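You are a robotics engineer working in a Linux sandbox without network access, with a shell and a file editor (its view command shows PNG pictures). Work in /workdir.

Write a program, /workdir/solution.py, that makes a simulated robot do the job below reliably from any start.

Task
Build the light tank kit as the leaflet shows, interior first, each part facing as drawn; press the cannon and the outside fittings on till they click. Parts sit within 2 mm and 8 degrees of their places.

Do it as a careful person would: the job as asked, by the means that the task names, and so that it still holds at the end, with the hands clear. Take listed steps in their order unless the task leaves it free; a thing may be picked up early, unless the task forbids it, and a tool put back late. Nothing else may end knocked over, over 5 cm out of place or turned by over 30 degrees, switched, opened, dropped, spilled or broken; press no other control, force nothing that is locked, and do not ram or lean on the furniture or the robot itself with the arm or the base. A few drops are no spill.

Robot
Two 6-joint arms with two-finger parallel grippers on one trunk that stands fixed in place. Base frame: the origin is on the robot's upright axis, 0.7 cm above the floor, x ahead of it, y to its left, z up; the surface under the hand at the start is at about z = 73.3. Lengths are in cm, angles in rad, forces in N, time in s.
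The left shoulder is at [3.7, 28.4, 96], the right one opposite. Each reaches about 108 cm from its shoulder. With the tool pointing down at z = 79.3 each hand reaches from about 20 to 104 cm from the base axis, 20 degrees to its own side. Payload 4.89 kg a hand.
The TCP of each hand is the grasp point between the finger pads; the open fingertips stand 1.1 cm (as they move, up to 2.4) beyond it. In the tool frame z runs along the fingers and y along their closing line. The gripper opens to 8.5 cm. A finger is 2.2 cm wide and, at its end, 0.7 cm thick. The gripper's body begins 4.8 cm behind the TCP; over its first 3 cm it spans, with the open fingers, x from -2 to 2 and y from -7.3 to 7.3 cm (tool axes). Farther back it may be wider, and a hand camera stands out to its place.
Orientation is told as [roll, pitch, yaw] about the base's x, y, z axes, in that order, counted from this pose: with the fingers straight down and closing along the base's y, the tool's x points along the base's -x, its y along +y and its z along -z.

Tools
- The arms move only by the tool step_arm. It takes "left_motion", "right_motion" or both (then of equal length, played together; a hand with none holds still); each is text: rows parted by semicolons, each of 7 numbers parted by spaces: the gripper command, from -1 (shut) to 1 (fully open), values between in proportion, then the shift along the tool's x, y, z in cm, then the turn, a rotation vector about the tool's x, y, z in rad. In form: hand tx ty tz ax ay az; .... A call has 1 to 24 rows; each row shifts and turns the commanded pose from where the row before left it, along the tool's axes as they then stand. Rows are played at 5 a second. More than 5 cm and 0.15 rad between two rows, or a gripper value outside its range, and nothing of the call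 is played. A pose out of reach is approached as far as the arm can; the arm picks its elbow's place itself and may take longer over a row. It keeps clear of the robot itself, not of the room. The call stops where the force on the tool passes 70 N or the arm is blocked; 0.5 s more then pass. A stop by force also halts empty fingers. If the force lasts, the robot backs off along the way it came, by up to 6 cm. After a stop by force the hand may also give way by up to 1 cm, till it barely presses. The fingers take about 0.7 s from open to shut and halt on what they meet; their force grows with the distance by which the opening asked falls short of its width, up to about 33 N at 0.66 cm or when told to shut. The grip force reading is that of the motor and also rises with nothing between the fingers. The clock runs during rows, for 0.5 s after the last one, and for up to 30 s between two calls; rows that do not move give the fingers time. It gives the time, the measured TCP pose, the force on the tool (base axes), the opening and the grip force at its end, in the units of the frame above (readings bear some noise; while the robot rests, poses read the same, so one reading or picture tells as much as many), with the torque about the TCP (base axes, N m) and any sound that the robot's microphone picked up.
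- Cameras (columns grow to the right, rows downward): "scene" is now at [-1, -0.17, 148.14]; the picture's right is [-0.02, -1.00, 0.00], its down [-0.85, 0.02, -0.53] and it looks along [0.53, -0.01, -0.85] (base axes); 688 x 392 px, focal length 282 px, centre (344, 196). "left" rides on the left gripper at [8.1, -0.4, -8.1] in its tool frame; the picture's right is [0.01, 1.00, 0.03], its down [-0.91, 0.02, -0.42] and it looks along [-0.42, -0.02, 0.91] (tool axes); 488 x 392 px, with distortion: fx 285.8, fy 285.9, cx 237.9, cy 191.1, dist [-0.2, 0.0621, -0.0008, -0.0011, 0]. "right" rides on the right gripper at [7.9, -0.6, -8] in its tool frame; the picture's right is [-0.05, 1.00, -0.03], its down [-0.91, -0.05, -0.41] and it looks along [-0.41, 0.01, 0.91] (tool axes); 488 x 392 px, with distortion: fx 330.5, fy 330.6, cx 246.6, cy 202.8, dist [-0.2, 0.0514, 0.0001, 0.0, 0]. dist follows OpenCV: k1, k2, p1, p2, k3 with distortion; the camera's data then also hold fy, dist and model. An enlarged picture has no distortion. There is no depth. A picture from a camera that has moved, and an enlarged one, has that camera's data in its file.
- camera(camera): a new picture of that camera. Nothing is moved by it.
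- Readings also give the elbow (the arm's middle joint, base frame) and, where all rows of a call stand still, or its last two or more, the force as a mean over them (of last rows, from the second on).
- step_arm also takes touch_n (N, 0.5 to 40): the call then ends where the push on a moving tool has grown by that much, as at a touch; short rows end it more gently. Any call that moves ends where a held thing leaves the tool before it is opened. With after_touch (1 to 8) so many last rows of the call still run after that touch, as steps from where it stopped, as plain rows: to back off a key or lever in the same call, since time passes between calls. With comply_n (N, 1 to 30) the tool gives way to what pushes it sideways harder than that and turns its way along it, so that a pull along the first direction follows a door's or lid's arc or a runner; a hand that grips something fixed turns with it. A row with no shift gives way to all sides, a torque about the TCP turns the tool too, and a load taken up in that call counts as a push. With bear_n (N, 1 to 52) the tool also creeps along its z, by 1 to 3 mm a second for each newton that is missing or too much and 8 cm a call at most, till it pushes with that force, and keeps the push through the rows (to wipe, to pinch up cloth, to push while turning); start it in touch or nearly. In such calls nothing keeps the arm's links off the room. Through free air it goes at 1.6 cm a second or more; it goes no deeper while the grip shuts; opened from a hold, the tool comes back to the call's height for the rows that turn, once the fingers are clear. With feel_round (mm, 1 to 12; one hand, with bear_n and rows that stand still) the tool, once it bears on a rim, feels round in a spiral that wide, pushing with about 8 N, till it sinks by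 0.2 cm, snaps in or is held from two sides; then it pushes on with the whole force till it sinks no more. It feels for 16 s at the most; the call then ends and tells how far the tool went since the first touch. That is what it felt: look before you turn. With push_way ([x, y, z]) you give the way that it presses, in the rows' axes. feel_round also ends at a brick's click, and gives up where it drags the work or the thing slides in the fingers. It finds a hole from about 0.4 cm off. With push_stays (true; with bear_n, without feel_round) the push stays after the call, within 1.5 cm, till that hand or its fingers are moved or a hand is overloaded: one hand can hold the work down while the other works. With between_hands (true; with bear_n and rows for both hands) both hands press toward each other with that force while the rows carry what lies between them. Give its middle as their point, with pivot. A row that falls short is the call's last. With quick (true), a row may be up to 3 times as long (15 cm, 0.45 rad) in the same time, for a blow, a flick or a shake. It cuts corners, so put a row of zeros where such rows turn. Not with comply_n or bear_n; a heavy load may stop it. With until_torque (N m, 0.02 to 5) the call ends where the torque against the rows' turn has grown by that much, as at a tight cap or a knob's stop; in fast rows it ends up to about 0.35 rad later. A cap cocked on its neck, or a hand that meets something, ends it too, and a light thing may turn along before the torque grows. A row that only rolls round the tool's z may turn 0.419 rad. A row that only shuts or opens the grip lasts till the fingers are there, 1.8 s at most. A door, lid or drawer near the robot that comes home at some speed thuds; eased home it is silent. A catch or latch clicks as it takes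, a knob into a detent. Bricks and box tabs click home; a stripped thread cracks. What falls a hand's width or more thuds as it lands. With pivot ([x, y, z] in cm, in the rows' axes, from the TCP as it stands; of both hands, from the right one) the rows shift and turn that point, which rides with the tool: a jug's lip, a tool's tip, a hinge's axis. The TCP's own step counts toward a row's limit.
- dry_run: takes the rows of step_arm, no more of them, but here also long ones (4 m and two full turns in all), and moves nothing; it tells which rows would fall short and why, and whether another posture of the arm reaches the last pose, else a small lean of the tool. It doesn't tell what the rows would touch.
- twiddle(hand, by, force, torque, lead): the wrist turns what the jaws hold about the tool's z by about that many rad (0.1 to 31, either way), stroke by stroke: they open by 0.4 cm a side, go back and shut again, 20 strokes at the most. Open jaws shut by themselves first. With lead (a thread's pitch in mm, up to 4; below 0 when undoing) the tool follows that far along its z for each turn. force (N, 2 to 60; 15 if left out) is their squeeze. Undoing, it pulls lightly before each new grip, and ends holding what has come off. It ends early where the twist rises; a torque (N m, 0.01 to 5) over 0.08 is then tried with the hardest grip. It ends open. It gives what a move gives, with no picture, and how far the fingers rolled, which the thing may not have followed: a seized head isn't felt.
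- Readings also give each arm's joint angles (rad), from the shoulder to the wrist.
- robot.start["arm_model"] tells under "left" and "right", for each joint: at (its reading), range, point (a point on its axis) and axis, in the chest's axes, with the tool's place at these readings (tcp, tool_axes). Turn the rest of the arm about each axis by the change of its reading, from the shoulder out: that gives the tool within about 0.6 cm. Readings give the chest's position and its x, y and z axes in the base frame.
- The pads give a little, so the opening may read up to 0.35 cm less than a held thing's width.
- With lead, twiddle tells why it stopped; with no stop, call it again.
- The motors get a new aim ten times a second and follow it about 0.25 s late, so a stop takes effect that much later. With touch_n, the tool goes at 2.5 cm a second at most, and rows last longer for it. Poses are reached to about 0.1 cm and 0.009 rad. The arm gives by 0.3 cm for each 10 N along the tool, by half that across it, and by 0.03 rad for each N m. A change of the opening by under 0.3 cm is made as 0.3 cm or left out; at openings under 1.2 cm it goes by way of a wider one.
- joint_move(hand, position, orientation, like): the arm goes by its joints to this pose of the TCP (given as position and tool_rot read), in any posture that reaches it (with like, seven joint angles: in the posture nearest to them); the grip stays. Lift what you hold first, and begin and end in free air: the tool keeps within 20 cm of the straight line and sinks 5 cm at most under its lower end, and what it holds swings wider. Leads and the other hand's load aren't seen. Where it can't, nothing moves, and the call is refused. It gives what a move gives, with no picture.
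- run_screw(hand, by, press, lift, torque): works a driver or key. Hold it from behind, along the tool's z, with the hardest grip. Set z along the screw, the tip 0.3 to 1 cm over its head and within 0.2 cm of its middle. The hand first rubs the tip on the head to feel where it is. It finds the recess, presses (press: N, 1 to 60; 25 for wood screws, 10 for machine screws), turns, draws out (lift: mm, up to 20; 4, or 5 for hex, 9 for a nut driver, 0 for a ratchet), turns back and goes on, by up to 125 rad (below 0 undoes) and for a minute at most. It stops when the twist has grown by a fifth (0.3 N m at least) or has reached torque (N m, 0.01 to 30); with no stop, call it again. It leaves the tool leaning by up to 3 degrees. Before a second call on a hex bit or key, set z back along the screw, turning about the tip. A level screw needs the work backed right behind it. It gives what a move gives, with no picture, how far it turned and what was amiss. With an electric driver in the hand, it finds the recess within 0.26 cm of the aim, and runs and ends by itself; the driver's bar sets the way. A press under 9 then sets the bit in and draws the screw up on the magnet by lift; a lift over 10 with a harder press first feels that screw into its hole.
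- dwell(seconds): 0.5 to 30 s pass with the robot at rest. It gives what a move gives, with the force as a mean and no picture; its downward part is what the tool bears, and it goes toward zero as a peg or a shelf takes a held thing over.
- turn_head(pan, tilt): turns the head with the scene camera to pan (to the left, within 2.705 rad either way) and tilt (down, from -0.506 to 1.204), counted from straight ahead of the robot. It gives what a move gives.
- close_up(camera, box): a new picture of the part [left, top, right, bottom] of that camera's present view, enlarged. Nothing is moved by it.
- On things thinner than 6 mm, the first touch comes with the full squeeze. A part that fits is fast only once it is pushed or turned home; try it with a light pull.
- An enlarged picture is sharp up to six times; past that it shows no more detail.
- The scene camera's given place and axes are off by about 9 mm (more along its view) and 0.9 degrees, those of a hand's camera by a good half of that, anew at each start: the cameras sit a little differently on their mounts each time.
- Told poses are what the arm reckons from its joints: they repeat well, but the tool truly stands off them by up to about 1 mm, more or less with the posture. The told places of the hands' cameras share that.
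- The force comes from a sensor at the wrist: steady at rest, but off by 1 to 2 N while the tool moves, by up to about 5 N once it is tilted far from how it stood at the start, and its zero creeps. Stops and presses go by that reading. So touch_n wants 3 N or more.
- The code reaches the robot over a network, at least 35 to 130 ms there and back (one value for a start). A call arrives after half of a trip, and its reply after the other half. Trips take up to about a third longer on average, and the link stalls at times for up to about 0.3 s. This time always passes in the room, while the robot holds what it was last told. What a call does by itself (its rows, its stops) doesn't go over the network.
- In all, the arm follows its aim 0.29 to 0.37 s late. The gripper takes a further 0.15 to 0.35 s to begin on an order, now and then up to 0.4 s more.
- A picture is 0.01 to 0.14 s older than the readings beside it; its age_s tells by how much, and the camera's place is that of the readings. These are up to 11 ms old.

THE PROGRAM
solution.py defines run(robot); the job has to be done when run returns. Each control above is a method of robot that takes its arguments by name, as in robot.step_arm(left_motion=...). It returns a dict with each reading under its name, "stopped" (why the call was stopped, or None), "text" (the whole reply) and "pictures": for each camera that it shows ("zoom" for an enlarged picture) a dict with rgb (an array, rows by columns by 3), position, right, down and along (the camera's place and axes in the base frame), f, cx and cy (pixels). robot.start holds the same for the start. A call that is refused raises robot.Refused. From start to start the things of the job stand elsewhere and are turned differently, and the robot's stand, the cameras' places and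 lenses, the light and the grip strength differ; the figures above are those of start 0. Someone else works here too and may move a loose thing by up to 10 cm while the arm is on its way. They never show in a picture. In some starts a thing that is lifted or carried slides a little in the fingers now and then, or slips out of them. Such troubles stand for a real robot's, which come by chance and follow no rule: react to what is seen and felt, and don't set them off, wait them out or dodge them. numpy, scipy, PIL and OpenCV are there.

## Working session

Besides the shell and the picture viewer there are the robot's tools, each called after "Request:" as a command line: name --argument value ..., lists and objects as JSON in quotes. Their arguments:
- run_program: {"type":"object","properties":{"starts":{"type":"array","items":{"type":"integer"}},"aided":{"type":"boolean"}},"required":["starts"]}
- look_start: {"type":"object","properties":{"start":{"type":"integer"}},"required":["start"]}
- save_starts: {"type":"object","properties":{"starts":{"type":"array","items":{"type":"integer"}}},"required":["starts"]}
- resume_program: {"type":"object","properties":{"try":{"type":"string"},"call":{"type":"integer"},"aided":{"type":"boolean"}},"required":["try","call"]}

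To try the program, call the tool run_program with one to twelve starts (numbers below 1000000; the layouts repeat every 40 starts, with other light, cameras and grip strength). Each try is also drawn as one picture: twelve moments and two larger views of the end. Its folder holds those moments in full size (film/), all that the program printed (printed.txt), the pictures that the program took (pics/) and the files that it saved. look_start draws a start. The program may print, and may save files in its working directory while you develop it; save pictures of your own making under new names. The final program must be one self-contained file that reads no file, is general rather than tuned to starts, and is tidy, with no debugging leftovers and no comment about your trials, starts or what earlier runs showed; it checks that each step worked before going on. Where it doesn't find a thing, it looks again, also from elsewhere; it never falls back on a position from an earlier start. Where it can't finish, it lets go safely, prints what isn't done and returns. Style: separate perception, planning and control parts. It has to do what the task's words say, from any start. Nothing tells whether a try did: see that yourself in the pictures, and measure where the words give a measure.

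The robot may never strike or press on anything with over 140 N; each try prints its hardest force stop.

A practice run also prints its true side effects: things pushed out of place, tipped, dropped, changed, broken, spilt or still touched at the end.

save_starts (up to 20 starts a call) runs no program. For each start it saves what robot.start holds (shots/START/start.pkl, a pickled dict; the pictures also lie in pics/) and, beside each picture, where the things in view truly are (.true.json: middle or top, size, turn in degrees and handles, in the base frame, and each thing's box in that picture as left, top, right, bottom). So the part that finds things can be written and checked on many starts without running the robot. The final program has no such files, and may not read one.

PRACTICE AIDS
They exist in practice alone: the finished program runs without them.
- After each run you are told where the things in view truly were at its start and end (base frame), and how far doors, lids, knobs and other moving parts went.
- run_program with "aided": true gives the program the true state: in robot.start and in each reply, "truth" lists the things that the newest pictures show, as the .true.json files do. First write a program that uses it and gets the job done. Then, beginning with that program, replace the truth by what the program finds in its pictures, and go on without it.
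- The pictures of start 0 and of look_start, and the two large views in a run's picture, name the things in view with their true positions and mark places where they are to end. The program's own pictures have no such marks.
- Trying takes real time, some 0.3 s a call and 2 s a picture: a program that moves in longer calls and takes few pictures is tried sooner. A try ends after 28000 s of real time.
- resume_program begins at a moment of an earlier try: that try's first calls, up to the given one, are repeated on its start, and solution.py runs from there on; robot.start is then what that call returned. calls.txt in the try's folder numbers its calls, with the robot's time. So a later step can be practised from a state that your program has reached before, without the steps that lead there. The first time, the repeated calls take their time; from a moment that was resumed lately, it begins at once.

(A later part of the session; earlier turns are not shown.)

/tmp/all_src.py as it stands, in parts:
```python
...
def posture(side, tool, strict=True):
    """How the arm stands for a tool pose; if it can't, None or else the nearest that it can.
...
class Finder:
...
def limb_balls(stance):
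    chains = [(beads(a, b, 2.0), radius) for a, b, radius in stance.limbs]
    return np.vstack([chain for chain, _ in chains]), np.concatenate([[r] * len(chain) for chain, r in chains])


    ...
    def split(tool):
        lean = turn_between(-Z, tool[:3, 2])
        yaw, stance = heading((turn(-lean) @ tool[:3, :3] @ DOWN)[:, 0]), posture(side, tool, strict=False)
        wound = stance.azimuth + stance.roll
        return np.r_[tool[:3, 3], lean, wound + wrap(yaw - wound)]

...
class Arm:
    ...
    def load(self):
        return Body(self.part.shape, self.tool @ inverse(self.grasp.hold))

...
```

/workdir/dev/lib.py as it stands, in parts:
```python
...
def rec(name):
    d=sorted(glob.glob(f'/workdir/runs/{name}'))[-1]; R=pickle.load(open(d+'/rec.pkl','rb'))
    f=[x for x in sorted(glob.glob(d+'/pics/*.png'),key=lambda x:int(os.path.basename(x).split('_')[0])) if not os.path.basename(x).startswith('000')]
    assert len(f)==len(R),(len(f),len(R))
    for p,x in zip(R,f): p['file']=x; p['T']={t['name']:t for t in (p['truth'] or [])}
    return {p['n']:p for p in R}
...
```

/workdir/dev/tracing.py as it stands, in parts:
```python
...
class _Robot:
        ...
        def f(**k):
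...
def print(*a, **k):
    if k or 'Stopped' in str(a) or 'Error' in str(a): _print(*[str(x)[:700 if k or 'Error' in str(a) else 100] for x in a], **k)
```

```bash
cd /workdir/dev && cat ../runs/015_start0/printed.txt | cut -c1-160 | head -50; cat st2.py; python st2.py '014_*' | head -40 | cut -c1-200; cat tr.py
```

```text
touch [49.22 -0.57 78.22] [0.8, 0.3, 1.2] 11.4 stopped in row 24 (right hand)
bear10 [49.21 -0.57 78.21] [-2.1, -1.5, 10.4] 13.1 None
bear30 [49.22 -0.56 78.21] [-6.4, -5.2, 29.6] 14.9 None
bear50 [49.22 -0.56 78.2 ] [-11.4, -8.5, 51.8] 16.7 None
10.24, -8.05, 47.03]
right_wrist_torque: [-0.25, 0.37, 0.0]
right_opening: 0.0
right_grasp_force: 23.4
right_joint angles: [0.539, 0.564, 0.0, 1.862, 2.426, 1.573, 0.539]
right_elbow: [25.11, -29.79, 131.91]
right joints allow a turn about the tool's z of: [2.443, -3.491]
chest position: [-0.08, -0.02, 95.98]
chest axes: [[1.0, 0.0, 0.0011], [0.0, 1.0, 0.0002], [-0.0011, -0.0002, 1.0]]
head pan, tilt: [-0.023, 1.007]
still [49.22 -0.56 78.2 ] [-11.0, -8.6, 51.5] 18.1 None
open [49.24 -0.57 78.25] [0.4, -0.1, 0.4] 20.3 None
rise [49.25 -0.56 78.21] [-6.0, -4.6, 27.5] 23.7 None
rise [49.25 -0.56 78.22] [-0.2, -0.5, 3.4] 25.4 None
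rise [49.2  -0.61 79.13] [-0.5, -0.2, -0.2] 27.0 None
touch [49.2  -0.62 78.22] [0.5, 0.3, 1.1] 29.2 stopped in row 8 (right hand):
bear10 [49.19 -0.62 78.21] [-1.8, -1.3, 10.4] 31.0 None
bear30 [49.19 -0.62 78.21] [-6.4, -5.0, 29.8] 32.8 None
bear50 [49.2  -0.61 78.2 ] [-11.4, -8.7, 51.7] 34.5 None
dwell [49.2  -0.61 78.2 ] [-11.2, -8.8, 51.5] 37.1 None
rise [49.21 -0.61 78.21] [-5.4, -4.4, 27.3] 38.7 None
rise [49.21 -0.61 78.22] [-0.1, -0.1, 3.2] 40.3 None
rise [49.2  -0.59 79.14] [0.1, -0.1, -0.1] 41.9 None
touch [49.18 -0.59 78.23] [0.0, 0.1, 1.3] 44.0 stopped in row 8 (right hand):
bear10 [49.17 -0.59 78.22] [-2.1, -1.6, 10.2] 45.8 None
bear30 [49.18 -0.59 78.22] [-6.8, -4.8, 29.9] 47.6 None
bear50 [49.18 -0.58 78.21] [-11.1, -8.3, 49.5] 49.4 None
bear2 [49.18 -0.58 78.23] [-0.5, -0.2, 3.6] 51.1 None
rise [49.18 -0.56 79.15] [0.4, -0.1, 0.1] 52.7 None
rise [49.18 -0.6  80.15] [0.3, -0.2, 0.1] 54.3 None
rise [49.17 -0.59 81.14] [0.2, 0.2, 0.2] 55.9 None
import re,glob,sys,collections
H=collections.defaultdict(list)
for d in sorted(glob.glob('/workdir/runs/'+sys.argv[1])):
    c=None
    for l in open(d+'/trace.txt'):
        m=re.search(r'CARRY (.*) (left|right) c.* f([\d.]+) .*(SEAT|MOVE)',l)
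        if m: c=m.group(1) if m.group(4)=='SEAT' else None; snap=0
        m=re.search(r'^\[.*?\] +(left|right) (.*?)\[(.*?)\]',l)
        if m:
            z=float(m.group(3).split()[2])
            if 'bear' not in l: zt=z
            if 'snap' in l and 'bear' in l: snap=1
        m=re.search(r'let go at \[(.*?)\]',l)
        if m and c and snap: H[c].append('%d/%d'%(100*(zt-z),100*(zt-z+float(m.group(1).split()[2]))))
for k in sorted(H): print(k,' '.join(H[k]))
cannon 15/16 15/13 43/32 16/29 17/20 17/14 18/18
crate 11/8 12/30 37/35 17/23 12/4 10/14 23/20 10/15 14/15 46/36 14/4 20/14
cupola 15/12 15/22 34/20 6/20 20/22 15/20 17/19 28/27
drum 40/43 15/10 15/8 12/13 14/4 11/8 12/5 9/12 10/6 12/3 39/22 11/14 15/-1 40/28
hatch 14/9 15/19 14/10 13/10
searchlight 15/11 15/3 12/4 67/64 42/45
import sys,re,glob
# compact digest of traces: tr.py RUNGLOB [from-regex [count]]
for d in sorted(glob.glob('/workdir/runs/'+sys.argv[1])):
    L=open(d+'/trace.txt').read().splitlines(); print('==',d.split('/')[-1],L[-1])
    def short(l):
        l=re.sub(r'^\[ *\d+ (p\d+)\]',r'\1',l); l=re.sub(r'stopped in row (\d+) \(\w+ hand\): (.{14}).{0,60}? ?(snap|thud|)\s*(?=\[)',r'r\1 \2 \3',l)
        return re.sub(r' +',' ',l.replace('-0. ','0 ').replace('0. ','0 ').replace('deg','d').replace('[ ','['))[:200]
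    if len(sys.argv)>2:
        i=next(i for i,l in enumerate(L) if re.search(sys.argv[2],l)); skip='seen1|tank |pre |sights' if len(sys.argv)<5 else sys.argv[4]
        for l in [l for l in L[i:] if not re.search(skip,l)][:int(sys.argv[3])]: print(short(l))
    else:
        c=''
        for l in L:
            if 'CARRY' in l: c=l.split('CARRY')[1]
            if 'SETBACK' in l or '70 N' in l or 'Error' in l or 'blocked' in l or 'SHORT' in l or 'NOT' in l or 'STRAY' in l: print(short(l)[:70],'<-',short(c)[:62])
```

```bash
cd /workdir/dev && cat > st3.py <<'E'
import re,glob,sys,collections
for d in sorted(glob.glob('/workdir/runs/'+sys.argv[1])):
    c=None; out=[]
    try: L=open(d+'/trace.txt')
    except: continue
    for l in L:
        m=re.search(r'CARRY (.*) (left|right) c.* f([\d.]+) .*(SEAT|MOVE)',l)
        if m: c=m.group(1)
        m=re.search(r'bear(\d+) +snap',l)
        if m: out.append(c[:3]+m.group(1))
        elif 'snap' in l: out.append(c[:3]+'T')
    print(d.split('/')[-1],' '.join(out))
E
python st3.py '01[234]_*'; grep -n "bear50" ../runs/01[34]_*/trace.txt | cut -c1-170 | head
```

```text
012_start0 can20 sea20 cup30 hatT cra10 craT dru20 dru30
012_start17 can20 sea20 cup20 hat10
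012_start5 can20 sea20 cup50 hat40 cra10 cra20 dru40 dru50
013_start2 
013_start3 
013_start4 can10 seaT cup10 hat10 cra10 cra20 dru20 dru20
013_start6 can20 seaT cup10 hatT cra20 cra20 dru50 dru50
013_start7 canT seaT cupT hatT cra30 cra50 druT dru10
013_start8 
014_start1 can20 seaT cup10 hat20 cra20 craT dru50 dru40 dru40
014_start17 can20 sea20 cup20 hatT cra10 cra20 dru20 dru20
014_start2 can20 seaT cup50
014_start22 canT sea30 cup10 hat40 cra10 cra20 dru20 dru30
014_start27 canT seaT cup30 hat10 craT craT dru20 dru10
014_start3 can20 seaT cup20 hatT cra40 cra30 dru20 dru20
014_start39 can20 sea20 cupT hatT cra10
014_start8 can20 sea30 cup20 hat10 cra20 cra20 dru10 dru20
014_start9 can30 sea10 cup40 hatT cra50 cra50 dru10 druT
../runs/013_start6/trace.txt:254:[1068 p198]       right bear50  snap [49.36  6.3  82.39] [-10.7, -8.7, 49.1] 3.48
../runs/013_start6/trace.txt:276:[1156 p207]       left bear50  snap [37.53  5.41 82.36] [-8.8, 4.8, 49.5] 3.48
../runs/013_start7/trace.txt:203:[ 795 p137]       right bear50  snap [44.4  -1.6  81.82] [-7.2, -8.1, 49.4] 4.12
../runs/014_start1/trace.txt:275:[1474 p198]       left bear50  snap [85.82  5.06 82.47] [-11.8, 5.3, 50.2] 3.48
../runs/014_start1/trace.txt:302:[1557 p205]       left bear50   [86.41  5.05 82.68] [-9.6, 4.4, 50.6] 3.48
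../runs/014_start1/trace.txt:320:[1613 p207]       left bear50   [86.47  5.06 82.65] [-9.2, 2.4, 49.5] 3.48
../runs/014_start1/trace.txt:330:[1649 p208]       left bear50   [86.6   5.05 82.63] [-9.0, 3.2, 50.3] 3.48
../runs/014_start1/trace.txt:340:[1681 p209]       left bear50   [86.54  5.04 82.61] [-6.3, 4.8, 50.7] 3.48
../runs/014_start2/trace.txt:208:[1230 p156]       left bear50  snap [72.86 -3.12 87.49] [-7.0, 4.6, 49.6] 2.68
../runs/014_start27/trace.txt:195:[1127 p134]       left bear50   [77.13 19.49 86.3 ] [-7.8, 1.1, 48.9] 2.64
```

```bash
cd /workdir/dev && sed -n 262,375p ../runs/014_start1/trace.txt | grep -v "seen1\| pre " | sed -E 's/^\[ *[0-9]+ (p[0-9]+)\]/\1/; s/stopped in row ([0-9]+) \(\w+ hand\): (.{14})[^[]*/r\1 \2 /; s/ +/ /g; s/-?0\. /0 /g; s/deg/d/g' | cut -c1-130 | head -100
```

```text
p195 seen2 drum 0.70 [65.1 -1.9 76.6] t0 | unseen []
p195 CARRY drum left c1.3 t0/0 X z0.37 w3.49 f0.00 o1.1 SEAT
p196 held 3.48 [-0.01 0 -0.04] [0 0 0.]d
p197 load 0.74 [ 0.01 0.04 0 ] [ 0.1 0 0.1]d* | 0.76 [ 0.06 0.02 -0.05] [ 0 -0.7 0.1]d
p197 tank 0.77 [ 0.01 0.01 -0.01] [0 0 -0.]d
p198 load 0.61 [0.05 0.02 0 ] [ 0 0 -0.]d* | 0.67 [-1.21 0.07 1.24] [-0.1 57.9 0.4]d
p198 tank 0.68 [0 -0.01 0 ] [ 0.1 0 0 ]d
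p198 left r8 changed by as [85.78 5.04 82.87] [-0.5, 0.4, -0.1] 3.48
p198 left bear10 [85.76 5.02 82.6 ] [-2.7, 1.8, 10.5] 3.48
p198 left bear20 [85.77 5.02 82.59] [-5.0, 2.9, 20.6] 3.48
p198 left bear30 [85.79 5.02 82.58] [-8.2, 3.9, 31.1] 3.48
p198 left bear40 [85.8 5.02 82.57] [-7.0, 4.1, 40.7] 3.48
p198 left bear50 snap [85.82 5.06 82.47] [-11.8, 5.3, 50.2] 3.48
p198 let go at [-0.04 0.02 0.03] [ -0.1 0.7 -180 ]d 3.48
p198 left pop [85.79 5.03 85.58] [-0.1, -0.1, -0.9] 3.89
p198 SHORT left [85.82 5.06 88.48] [ 0.03 -0.03 2.9 ] [-0.3 0.3 -0.1]d [-0.28 0.86 0.3 ] clock: 1282.7 left_position: [85.79, 5.03
p199 seated NOT 0.40 [0 0.04 0 ] [0 0 0.1]d | 0.57 [-0.26 0.71 0.62] [34.3 7. 1.5]d*
p201 seen2 drum 0.59 [85.5 5.1 81.2] t11 | unseen []
p201 CARRY drum left c1.5 t11/0 X z0.37 w3.49 f0.00 o1.1 SEAT
p201 SHORT right [ 30 -40 108.] [ 0.14 0.38 -0.09] [0.3 0 0.1]d [-0.51 -0.58 0.51] clock: 1302.0 left_position: [30.04, 40.06, 107
p202 held 3.48 [-0.07 0 -0.04] [0 0 0.]d
p203 load 0.56 [ 0.02 0 0 ] [0 0 0.]d* | 0.64 [-0.28 0 0.26] [ 0 11.9 0 ]d
p203 tank 0.74 [-0.01 -0.01 0.02] [ 0 0 0.1]d
p204 load 0.64 [0 0.04 0 ] [0 0 0.]d* | 0.76 [0.03 0.03 0.04] [ 0 -5.2 0.1]d
p204 tank 0.70 [-0.01 0.03 -0.04] [ 0.1 0 -0.1]d
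p204 left r8 changed by as [86.14 5.06 83.22] [-0.2, 0.3, 1.2] 3.48
p204 left bear10 [86.14 5.05 83.21] [-2.3, 1.2, 10.6] 3.48
p204 left bear20 [86.15 5.05 83.21] [-4.2, 3.2, 21.6] 3.48
p204 left bear30 [86.18 5.04 83.2 ] [-6.4, 5.1, 30.7] 3.48
p204 SHORT left [86.18 5.04 83.53] [-0.05 0.04 0.35] [0.6 0 0 ]d [-0.28 0.83 0.3 ] clock: 1327.8 left_position: [86.23, 5.08, 83.1
p204 left r1 changed by as [86.34 5.09 82.81] [-1.2, 0.7, 1.6] 3.48
p205 load 0.72 [-0.02 0 0 ] [0 0 0.]d* | 0.64 [-0.04 -0.02 0.08] [ 0 -2.3 -0.1]d
p205 tank 0.72 [0 0.03 0 ] [ 0 0.1 -0.1]d
p205 left r1 changed by as [86.36 5.05 82.96] [0.0, 0.5, 0.7] 3.48
p205 left bear10 [86.38 5.04 82.91] [-2.4, 1.5, 10.2] 3.48
p205 left bear20 [86.37 5.07 82.72] [-4.8, 1.9, 19.0] 3.48
p205 left bear30 [86.39 5.05 82.71] [-7.2, 2.3, 30.1] 3.48
p205 left bear40 [86.4 5.05 82.7 ] [-6.9, 3.0, 39.0] 3.48
p205 left bear50 [86.41 5.05 82.68] [-9.6, 4.4, 50.6] 3.48
p205 SHORT left [86.41 5.05 83.55] [0 -0.01 0.86] [0 0.3 0.1]d [-0.28 0.82 0.3 ] clock: 1340.2 left_position: [86.43, 5.04, 82.69]
p205 left r3 changed by as [86.42 5.05 82.87] [-1.7, 1.0, 4.0] 3.48
p206 load 0.61 [-0.02 -0.04 0 ] [0 0 0.3]d* | 0.68 [ 0.26 -0.09 -0.04] [ 0 -17.3 0.3]d
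p206 tank 0.72 [0.01 0.05 0.01] [ 0 0 -0.4]d
p206 left r11 changed by as [86.31 4.81 83.15] [-0.5, 0.7, 0.3] 3.48
p206 left bear10 [86.32 4.81 83.15] [-2.0, 1.7, 9.8] 3.48
p206 left bear20 [86.32 4.81 83.15] [-4.1, 3.0, 20.5] 3.48
p206 left bear30 [86.35 4.81 83.14] [-5.8, 4.3, 31.2] 3.48
p206 SHORT left [86.35 4.81 83.57] [0 0 0.43] [ 0 -0.2 -0.1]d [-0.28 0.85 0.29] clock: 1351.3 left_position: [86.35, 4.81, 83.14] 
p206 SHORT left [86.27 5.02 83.57] [-0.13 -0.21 0.4 ] [ 0.2 0.1 -0.2]d [-0.28 0.84 0.29] clock: 1352.5 left_position: [86.4, 4.81,
p207 load 0.57 [0.06 0.01 0 ] [0 0 0.1]d* | 0.76 [0.61 0.01 0 ] [ 0 -31. 0.]d
p207 tank 0.73 [-0.01 -0.01 -0.03] [0 0 0.1]d
p207 left r4 changed by as [86.41 5.17 83.02] [0.5, -0.3, 0.1] 3.48
p207 left bear10 [86.43 5.06 82.85] [-3.8, 2.1, 10.4] 3.48
p207 left bear20 [86.42 5.07 82.68] [-5.5, 0.7, 20.4] 3.48
p207 left bear30 [86.44 5.06 82.67] [-7.5, 1.2, 30.5] 3.48
p207 left bear40 [86.45 5.06 82.66] [-6.9, 1.5, 40.2] 3.48
p207 left bear50 [86.47 5.06 82.65] [-9.2, 2.4, 49.5] 3.48
p207 SHORT left [86.47 5.06 83.55] [ 0.01 -0.01 0.9 ] [0 0 0.1]d [-0.28 0.82 0.3 ] clock: 1364.5 left_position: [86.47, 5.05, 82.6
p207 left r3 changed by as [86.49 5.01 82.86] [-1.0, 1.5, 3.6] 3.48
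p208 load 0.70 [-0.06 -0.05 0 ] [0 0 0.1]d* | 0.68 [ 0.06 -0.05 -0.14] [0 -2.3 0.1]d
p208 tank 0.69 [0 0.08 0.01] [ 0 0 -0.3]d
p208 left r13 changed by as [86.57 5.09 82.9 ] [-0.2, 0.3, 1.1] 3.48
p208 left bear10 [86.54 5.06 82.85] [-4.0, 1.4, 9.6] 3.48
p208 left bear20 [86.54 5.03 82.65] [-5.2, 2.1, 20.2] 3.48
p208 left bear30 [86.56 5.03 82.65] [-7.6, 1.8, 29.5] 3.48
p208 left bear40 [86.57 5.02 82.64] [-7.0, 0.7, 39.6] 3.48
p208 left bear50 [86.6 5.05 82.63] [-9.0, 3.2, 50.3] 3.48
p208 SHORT left [86.6 5.05 83.56] [ 0.02 -0.01 0.93] [0 0 0.1]d [-0.28 0.84 0.3 ] clock: 1379.7 left_position: [86.59, 5.04, 82.63
p208 left r3 changed by as [86.6 5.03 82.84] [-2.4, 1.1, 4.9] 3.48
p209 load 0.79 [0.04 0.01 0 ] [0 0 0.1]d* | 0.77 [-0.08 -0.03 0.13] [0 2.3 0.1]d
p209 tank 0.68 [-0.02 0.06 0 ] [ 0 0 -0.3]d
p209 left r12 changed by as [86.42 5.04 83.14] [-0.1, 0.3, 0.6] 3.48
p209 left bear10 [86.54 5.06 82.85] [2.1, 1.1, 4.6] 3.48
p209 left bear20 [86.53 5.07 82.63] [0.9, 1.6, 20.0] 3.48
p209 left bear30 [86.53 5.06 82.63] [-1.1, 2.2, 29.9] 3.48
p209 left bear40 [86.53 5.05 82.62] [-3.8, 3.9, 41.2] 3.48
p209 left bear50 [86.54 5.04 82.61] [-6.3, 4.8, 50.7] 3.48
p209 SHORT left [86.54 5.04 83.56] [0 0 0.95] [ 0.1 0.2 0 ]d [-0.28 0.83 0.29] clock: 1394.6 left_position: [86.55, 5.04, 82.61] l
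p209 SETBACK it does not go onto its pegs
p209 SHORT left [ 35. 34. 110.] [-0.08 -0.18 1.36] [-0.2 0.4 -0.2]d [ 0.19 -0.48 -0.19] clock: 1399.6 left_position: [35.08, 33.82
p218 left r17 changed by as [68.49 15.03 78.36] [0.3, 0.4, 0.7] 3.48
p218 let go at [-10.03 -17.97 -4.14] [0.3 0 0.1]d 3.48
p220 seen2 drum 0.78 [67.6 15. 76.6] t0 | unseen []
p220 CARRY drum left c1.2 t0/0 X z0.37 w3.49 f0.00 o1.1 SEAT
p221 SETBACK it has moved
p232 seen2 drum 0.81 [72.5 12.9 76.6] t0 | unseen []
p232 CARRY drum left c1.9 t0/0 X z0.77 w3.49 f0.00 o1.1 SEAT
p233 held 3.48 [ 0.04 0 -0.05] [0 0 0.]d
p234 load 0.29 [ 0.02 -0.04 0 ] [0 0 0.6]d | 0.77 [ 0.02 -0.04 0.41] [0 0 0.2]d* | 0.64 [ 0.97 -0.04 0.09] [ 0 -29.2 0.1]d
p234 tank 0.78 [ 0.01 -0.08 0 ] [ 0 0 0.5]d
p235 load 0.64 [-0.02 0.01 0 ] [0 0 0.]d* | 0.82 [ 1.12 0.01 -0.25] [ 0 -29.2 -0.1]d
p235 tank 0.72 [0 0.03 0 ] [ 0.1 0 -0.1]d
p235 left r13 changed by as [86.52 5.05 83.38] [0.1, 0.4, 1.4] 3.48
p235 left bear10 [86.54 5.05 83.35] [-0.4, 0.9, 10.9] 3.48
p235 left bear20 [86.55 5.06 83.34] [0.6, 1.1, 19.2] 3.48
p235 left bear30 [86.55 5.06 83.33] [-0.9, 1.9, 30.8] 3.48
p235 left bear40 snap [86.6 5.06 83.22] [-3.6, 4.7, 39.9] 3.48
p235 let go at [ 0.01 0.06 -0.05] [-0.2 0 -0.2]d 3.48
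p235 SHORT left [86.6 5.05 89.22] [0.11 0.03 2.3 ] [ 0 0 -0.5]d [-0.28 0.9 0.28] clock: 1500.1 left_position: [86.48, 5.07, 86.92]
p236 seated 0.48 [-0.02 -0.02 0 ] [0 0 0.8]d* | 0.44 [-0.01 0.01 -0.02] [ 0.7 0 0.6]d
```

```bash
cd /workdir/dev && cat > t28.py <<'E'
from lib import *
out=[]
for d in sorted(glob.glob('/workdir/runs/01[234]_*')):
    try: R=pickle.load(open(d+'/rec.pkl','rb'))
    except: continue
    for p in R:
        if not p['state']: continue
        for side,a in p['state']['arms'].items():
            st=posture(side,a[0],False); c,r=limb_balls(st); k=np.argmin(np.hypot(c[:,0],c[:,1])-r)
            out.append((round(np.hypot(*c[k,:2])-r[k],1),d[-11:],side,tuple(c[k].round(0).tolist()),tuple(a[0][:3,3].round(0).tolist())))
for o in sorted(set(out))[:14]: print(*o)
E
python t28.py; grep -h SHORT ../runs/014_*/trace.txt | grep "23.7\|23.6" | cut -c1-150; grep -n "TRUNK" src/*.py | cut -c1-140; sed -n 1,60p src/h_room.py
```

```text
4.1 014_start22 left (8.0, 2.0, 102.0) (23.0, -11.0, 87.0)
4.2 /013_start7 right (8.0, -6.0, 122.0) (34.0, 26.0, 83.0)
5.2 /012_start5 left (9.0, 6.0, 122.0) (30.0, -35.0, 82.0)
5.3 014_start22 left (10.0, 4.0, 119.0) (24.0, -42.0, 81.0)
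5.7 /013_start6 right (7.0, -9.0, 126.0) (27.0, 31.0, 83.0)
5.9 /013_start6 left (11.0, 3.0, 118.0) (34.0, -38.0, 82.0)
7.2 /013_start6 left (10.0, 8.0, 125.0) (33.0, -30.0, 84.0)
7.5 014_start22 left (10.0, 8.0, 125.0) (33.0, -29.0, 82.0)
8.5 014_start22 right (9.0, -11.0, 128.0) (32.0, 26.0, 82.0)
8.8 014_start22 left (6.0, 13.0, 130.0) (25.0, -29.0, 90.0)
8.9 /012_start0 right (11.0, -6.0, 100.0) (30.0, -6.0, 81.0)
9.1 /013_start6 right (13.0, -2.0, 119.0) (30.0, 7.0, 100.0)
9.1 012_start17 right (5.0, -14.0, 131.0) (27.0, -59.0, 90.0)
9.2 012_start17 right (3.0, -14.0, 131.0) (29.0, -52.0, 90.0)
[ 864 p109]   SHORT left [ 23.65 -41.77  80.94] [  6.84  -8.97 -10.83] [ -0.4   1.5 -21.3]deg [-1.15  0.6  -1.29] clock: 622.9 left_position: [24.77, 
[ 869 p110]   SHORT left [ 23.7  -41.75  76.44] [-0.28 -0.47 -3.97] [-0.1  0.2 -1.2]deg [-1.15  0.58 -1.3 ] clock: 630.9 left_position: [23.8, -41.1, 
src/d_kit.py:87:        return [self.table, self.board, surroundings(self.table), TRUNK, *self.things(without)]
src/e_robot.py:10:TRUNK = Body(Shape([block('black', (-20, 16), 53, (0, 81))]), np.eye(4))
src/h_room.py:63:        hidden = view.hidden(points.reshape(-1, 3), [hull, leaflet, TRUNK]).reshape(points.shape[:2])
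src/i_motion.py:83:    obstacles = [world.leaflet, surroundings(world.table), TRUNK, *other_arm]
src/k_control.py:105:            [TRUNK, *(body for arm in self.arms.values() for body in arm.bodies)]
# ======================================================================================
# Perception: the work place
# ======================================================================================

TABLE_HEIGHT = 73.3    # a first guess, good to a centimetre or two


def sight_hull(view):
    """The hull's rough place in a wide view, or None."""
    finder = Finder(Shape(hull_solids()), [np.eye(3)], 2, 1.2)
    patches = [Patch(view, np.array([x, 0, TABLE_HEIGHT + 3.2]), (20, 45), finder.step) for x in (45, 80)]
    seen = best(seen for patch in patches for seen in finder.proposals(patch, 1))
    return seen.body if seen.likeness > 0.37 else None


def sight_tank(view, tank, extent, slack, others=()):
    """The tank as a close view shows it, within some extent of where it was thought to be."""
    finder = Finder(tank.shape, [np.eye(3)], 1, 0.8)
    rough = [seen.body for seen in finder.proposals(Patch(view, tank.middle, (extent, extent), finder.step), 2)]
    rough += [body.moved(turned_about(body.pose[:3, 3], Z * np.pi)) for body in rough]
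    return best(sighting(fit(body, [view], others, (1.5, 1.2, 0.9, 0.6, 0.3, 0.15, 0.08), slack), [view], others)
                for body in rough)


def agreeing_sights(views, hull):
    """For (camera, view) pairs, those that show the hull facing as most do, with it; the best first."""
    sights = sorted(((*sight_tank(view, hull, 6, LOOSE), camera, view) for camera, view in views), key=lambda s: -s[0])
    ahead = sum(likeness * body.pose[:3, 0] for likeness, body, _, _ in sights)
    return [(camera, view, body) for _, body, camera, view in sights
            if edge_share(body, [view]) > 0.45 and body.pose[:3, 0] @ unit(ahead) > 0.98]


def measure_hull(views, hull):
    """The hull, its size and the cameras' errors from (camera, view) pairs; None unless nearly all agree."""
    sights, size = agreeing_sights(views, hull), 1.0
    for reaches in ((0.8, 0.5, 0.3, 0.15, 0.08, 0.05), (0.3, 0.15, 0.08, 0.05), (0.1, 0.05)):
        if {sight[0] for sight in sights} != {camera for camera, _ in views}:
            return None
        frame, factor, errors = calibrate(sights)
        hull, size = Body(hull.shape.scaled(factor), frame), size * factor
        for camera, view in views:
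            view.frame = view.told @ errors[camera]
        sights = [(camera, view, fit(hull, [view], (), reaches, LOOSE)) for camera, view in views]
        sights = [(camera, view, body) for camera, view, body in sights if edge_share(body, [view]) > 0.5]
    measure_hull.seen = [(c[0], round(edge_share(hull, [v]), 2)) for c, v in views], len(sights)  # DEV
    return (hull, size, errors) if len(sights) >= len(views) - 2 else None


def sight_leaflet(view, hull):
    finder = Finder(Shape(leaflet_solids()), [np.eye(3)], 2, 2.0)
    patch = Patch(view, hull.middle + [26, 0, 11], (20, 30), finder.step)
    return best(sighting(fit(seen.body, [view], [hull], (3, 2, 1, 1), FLAT, 3), [view], [hull])
                for seen in finder.proposals(patch, 4)).body


def sight_tops(view, hull, leaflet):
    """The table and the board on it, from the steps in colour along lines out from the hull."""
    places = np.arange(-100, 100, 0.5)

    def from_above(frame):
```

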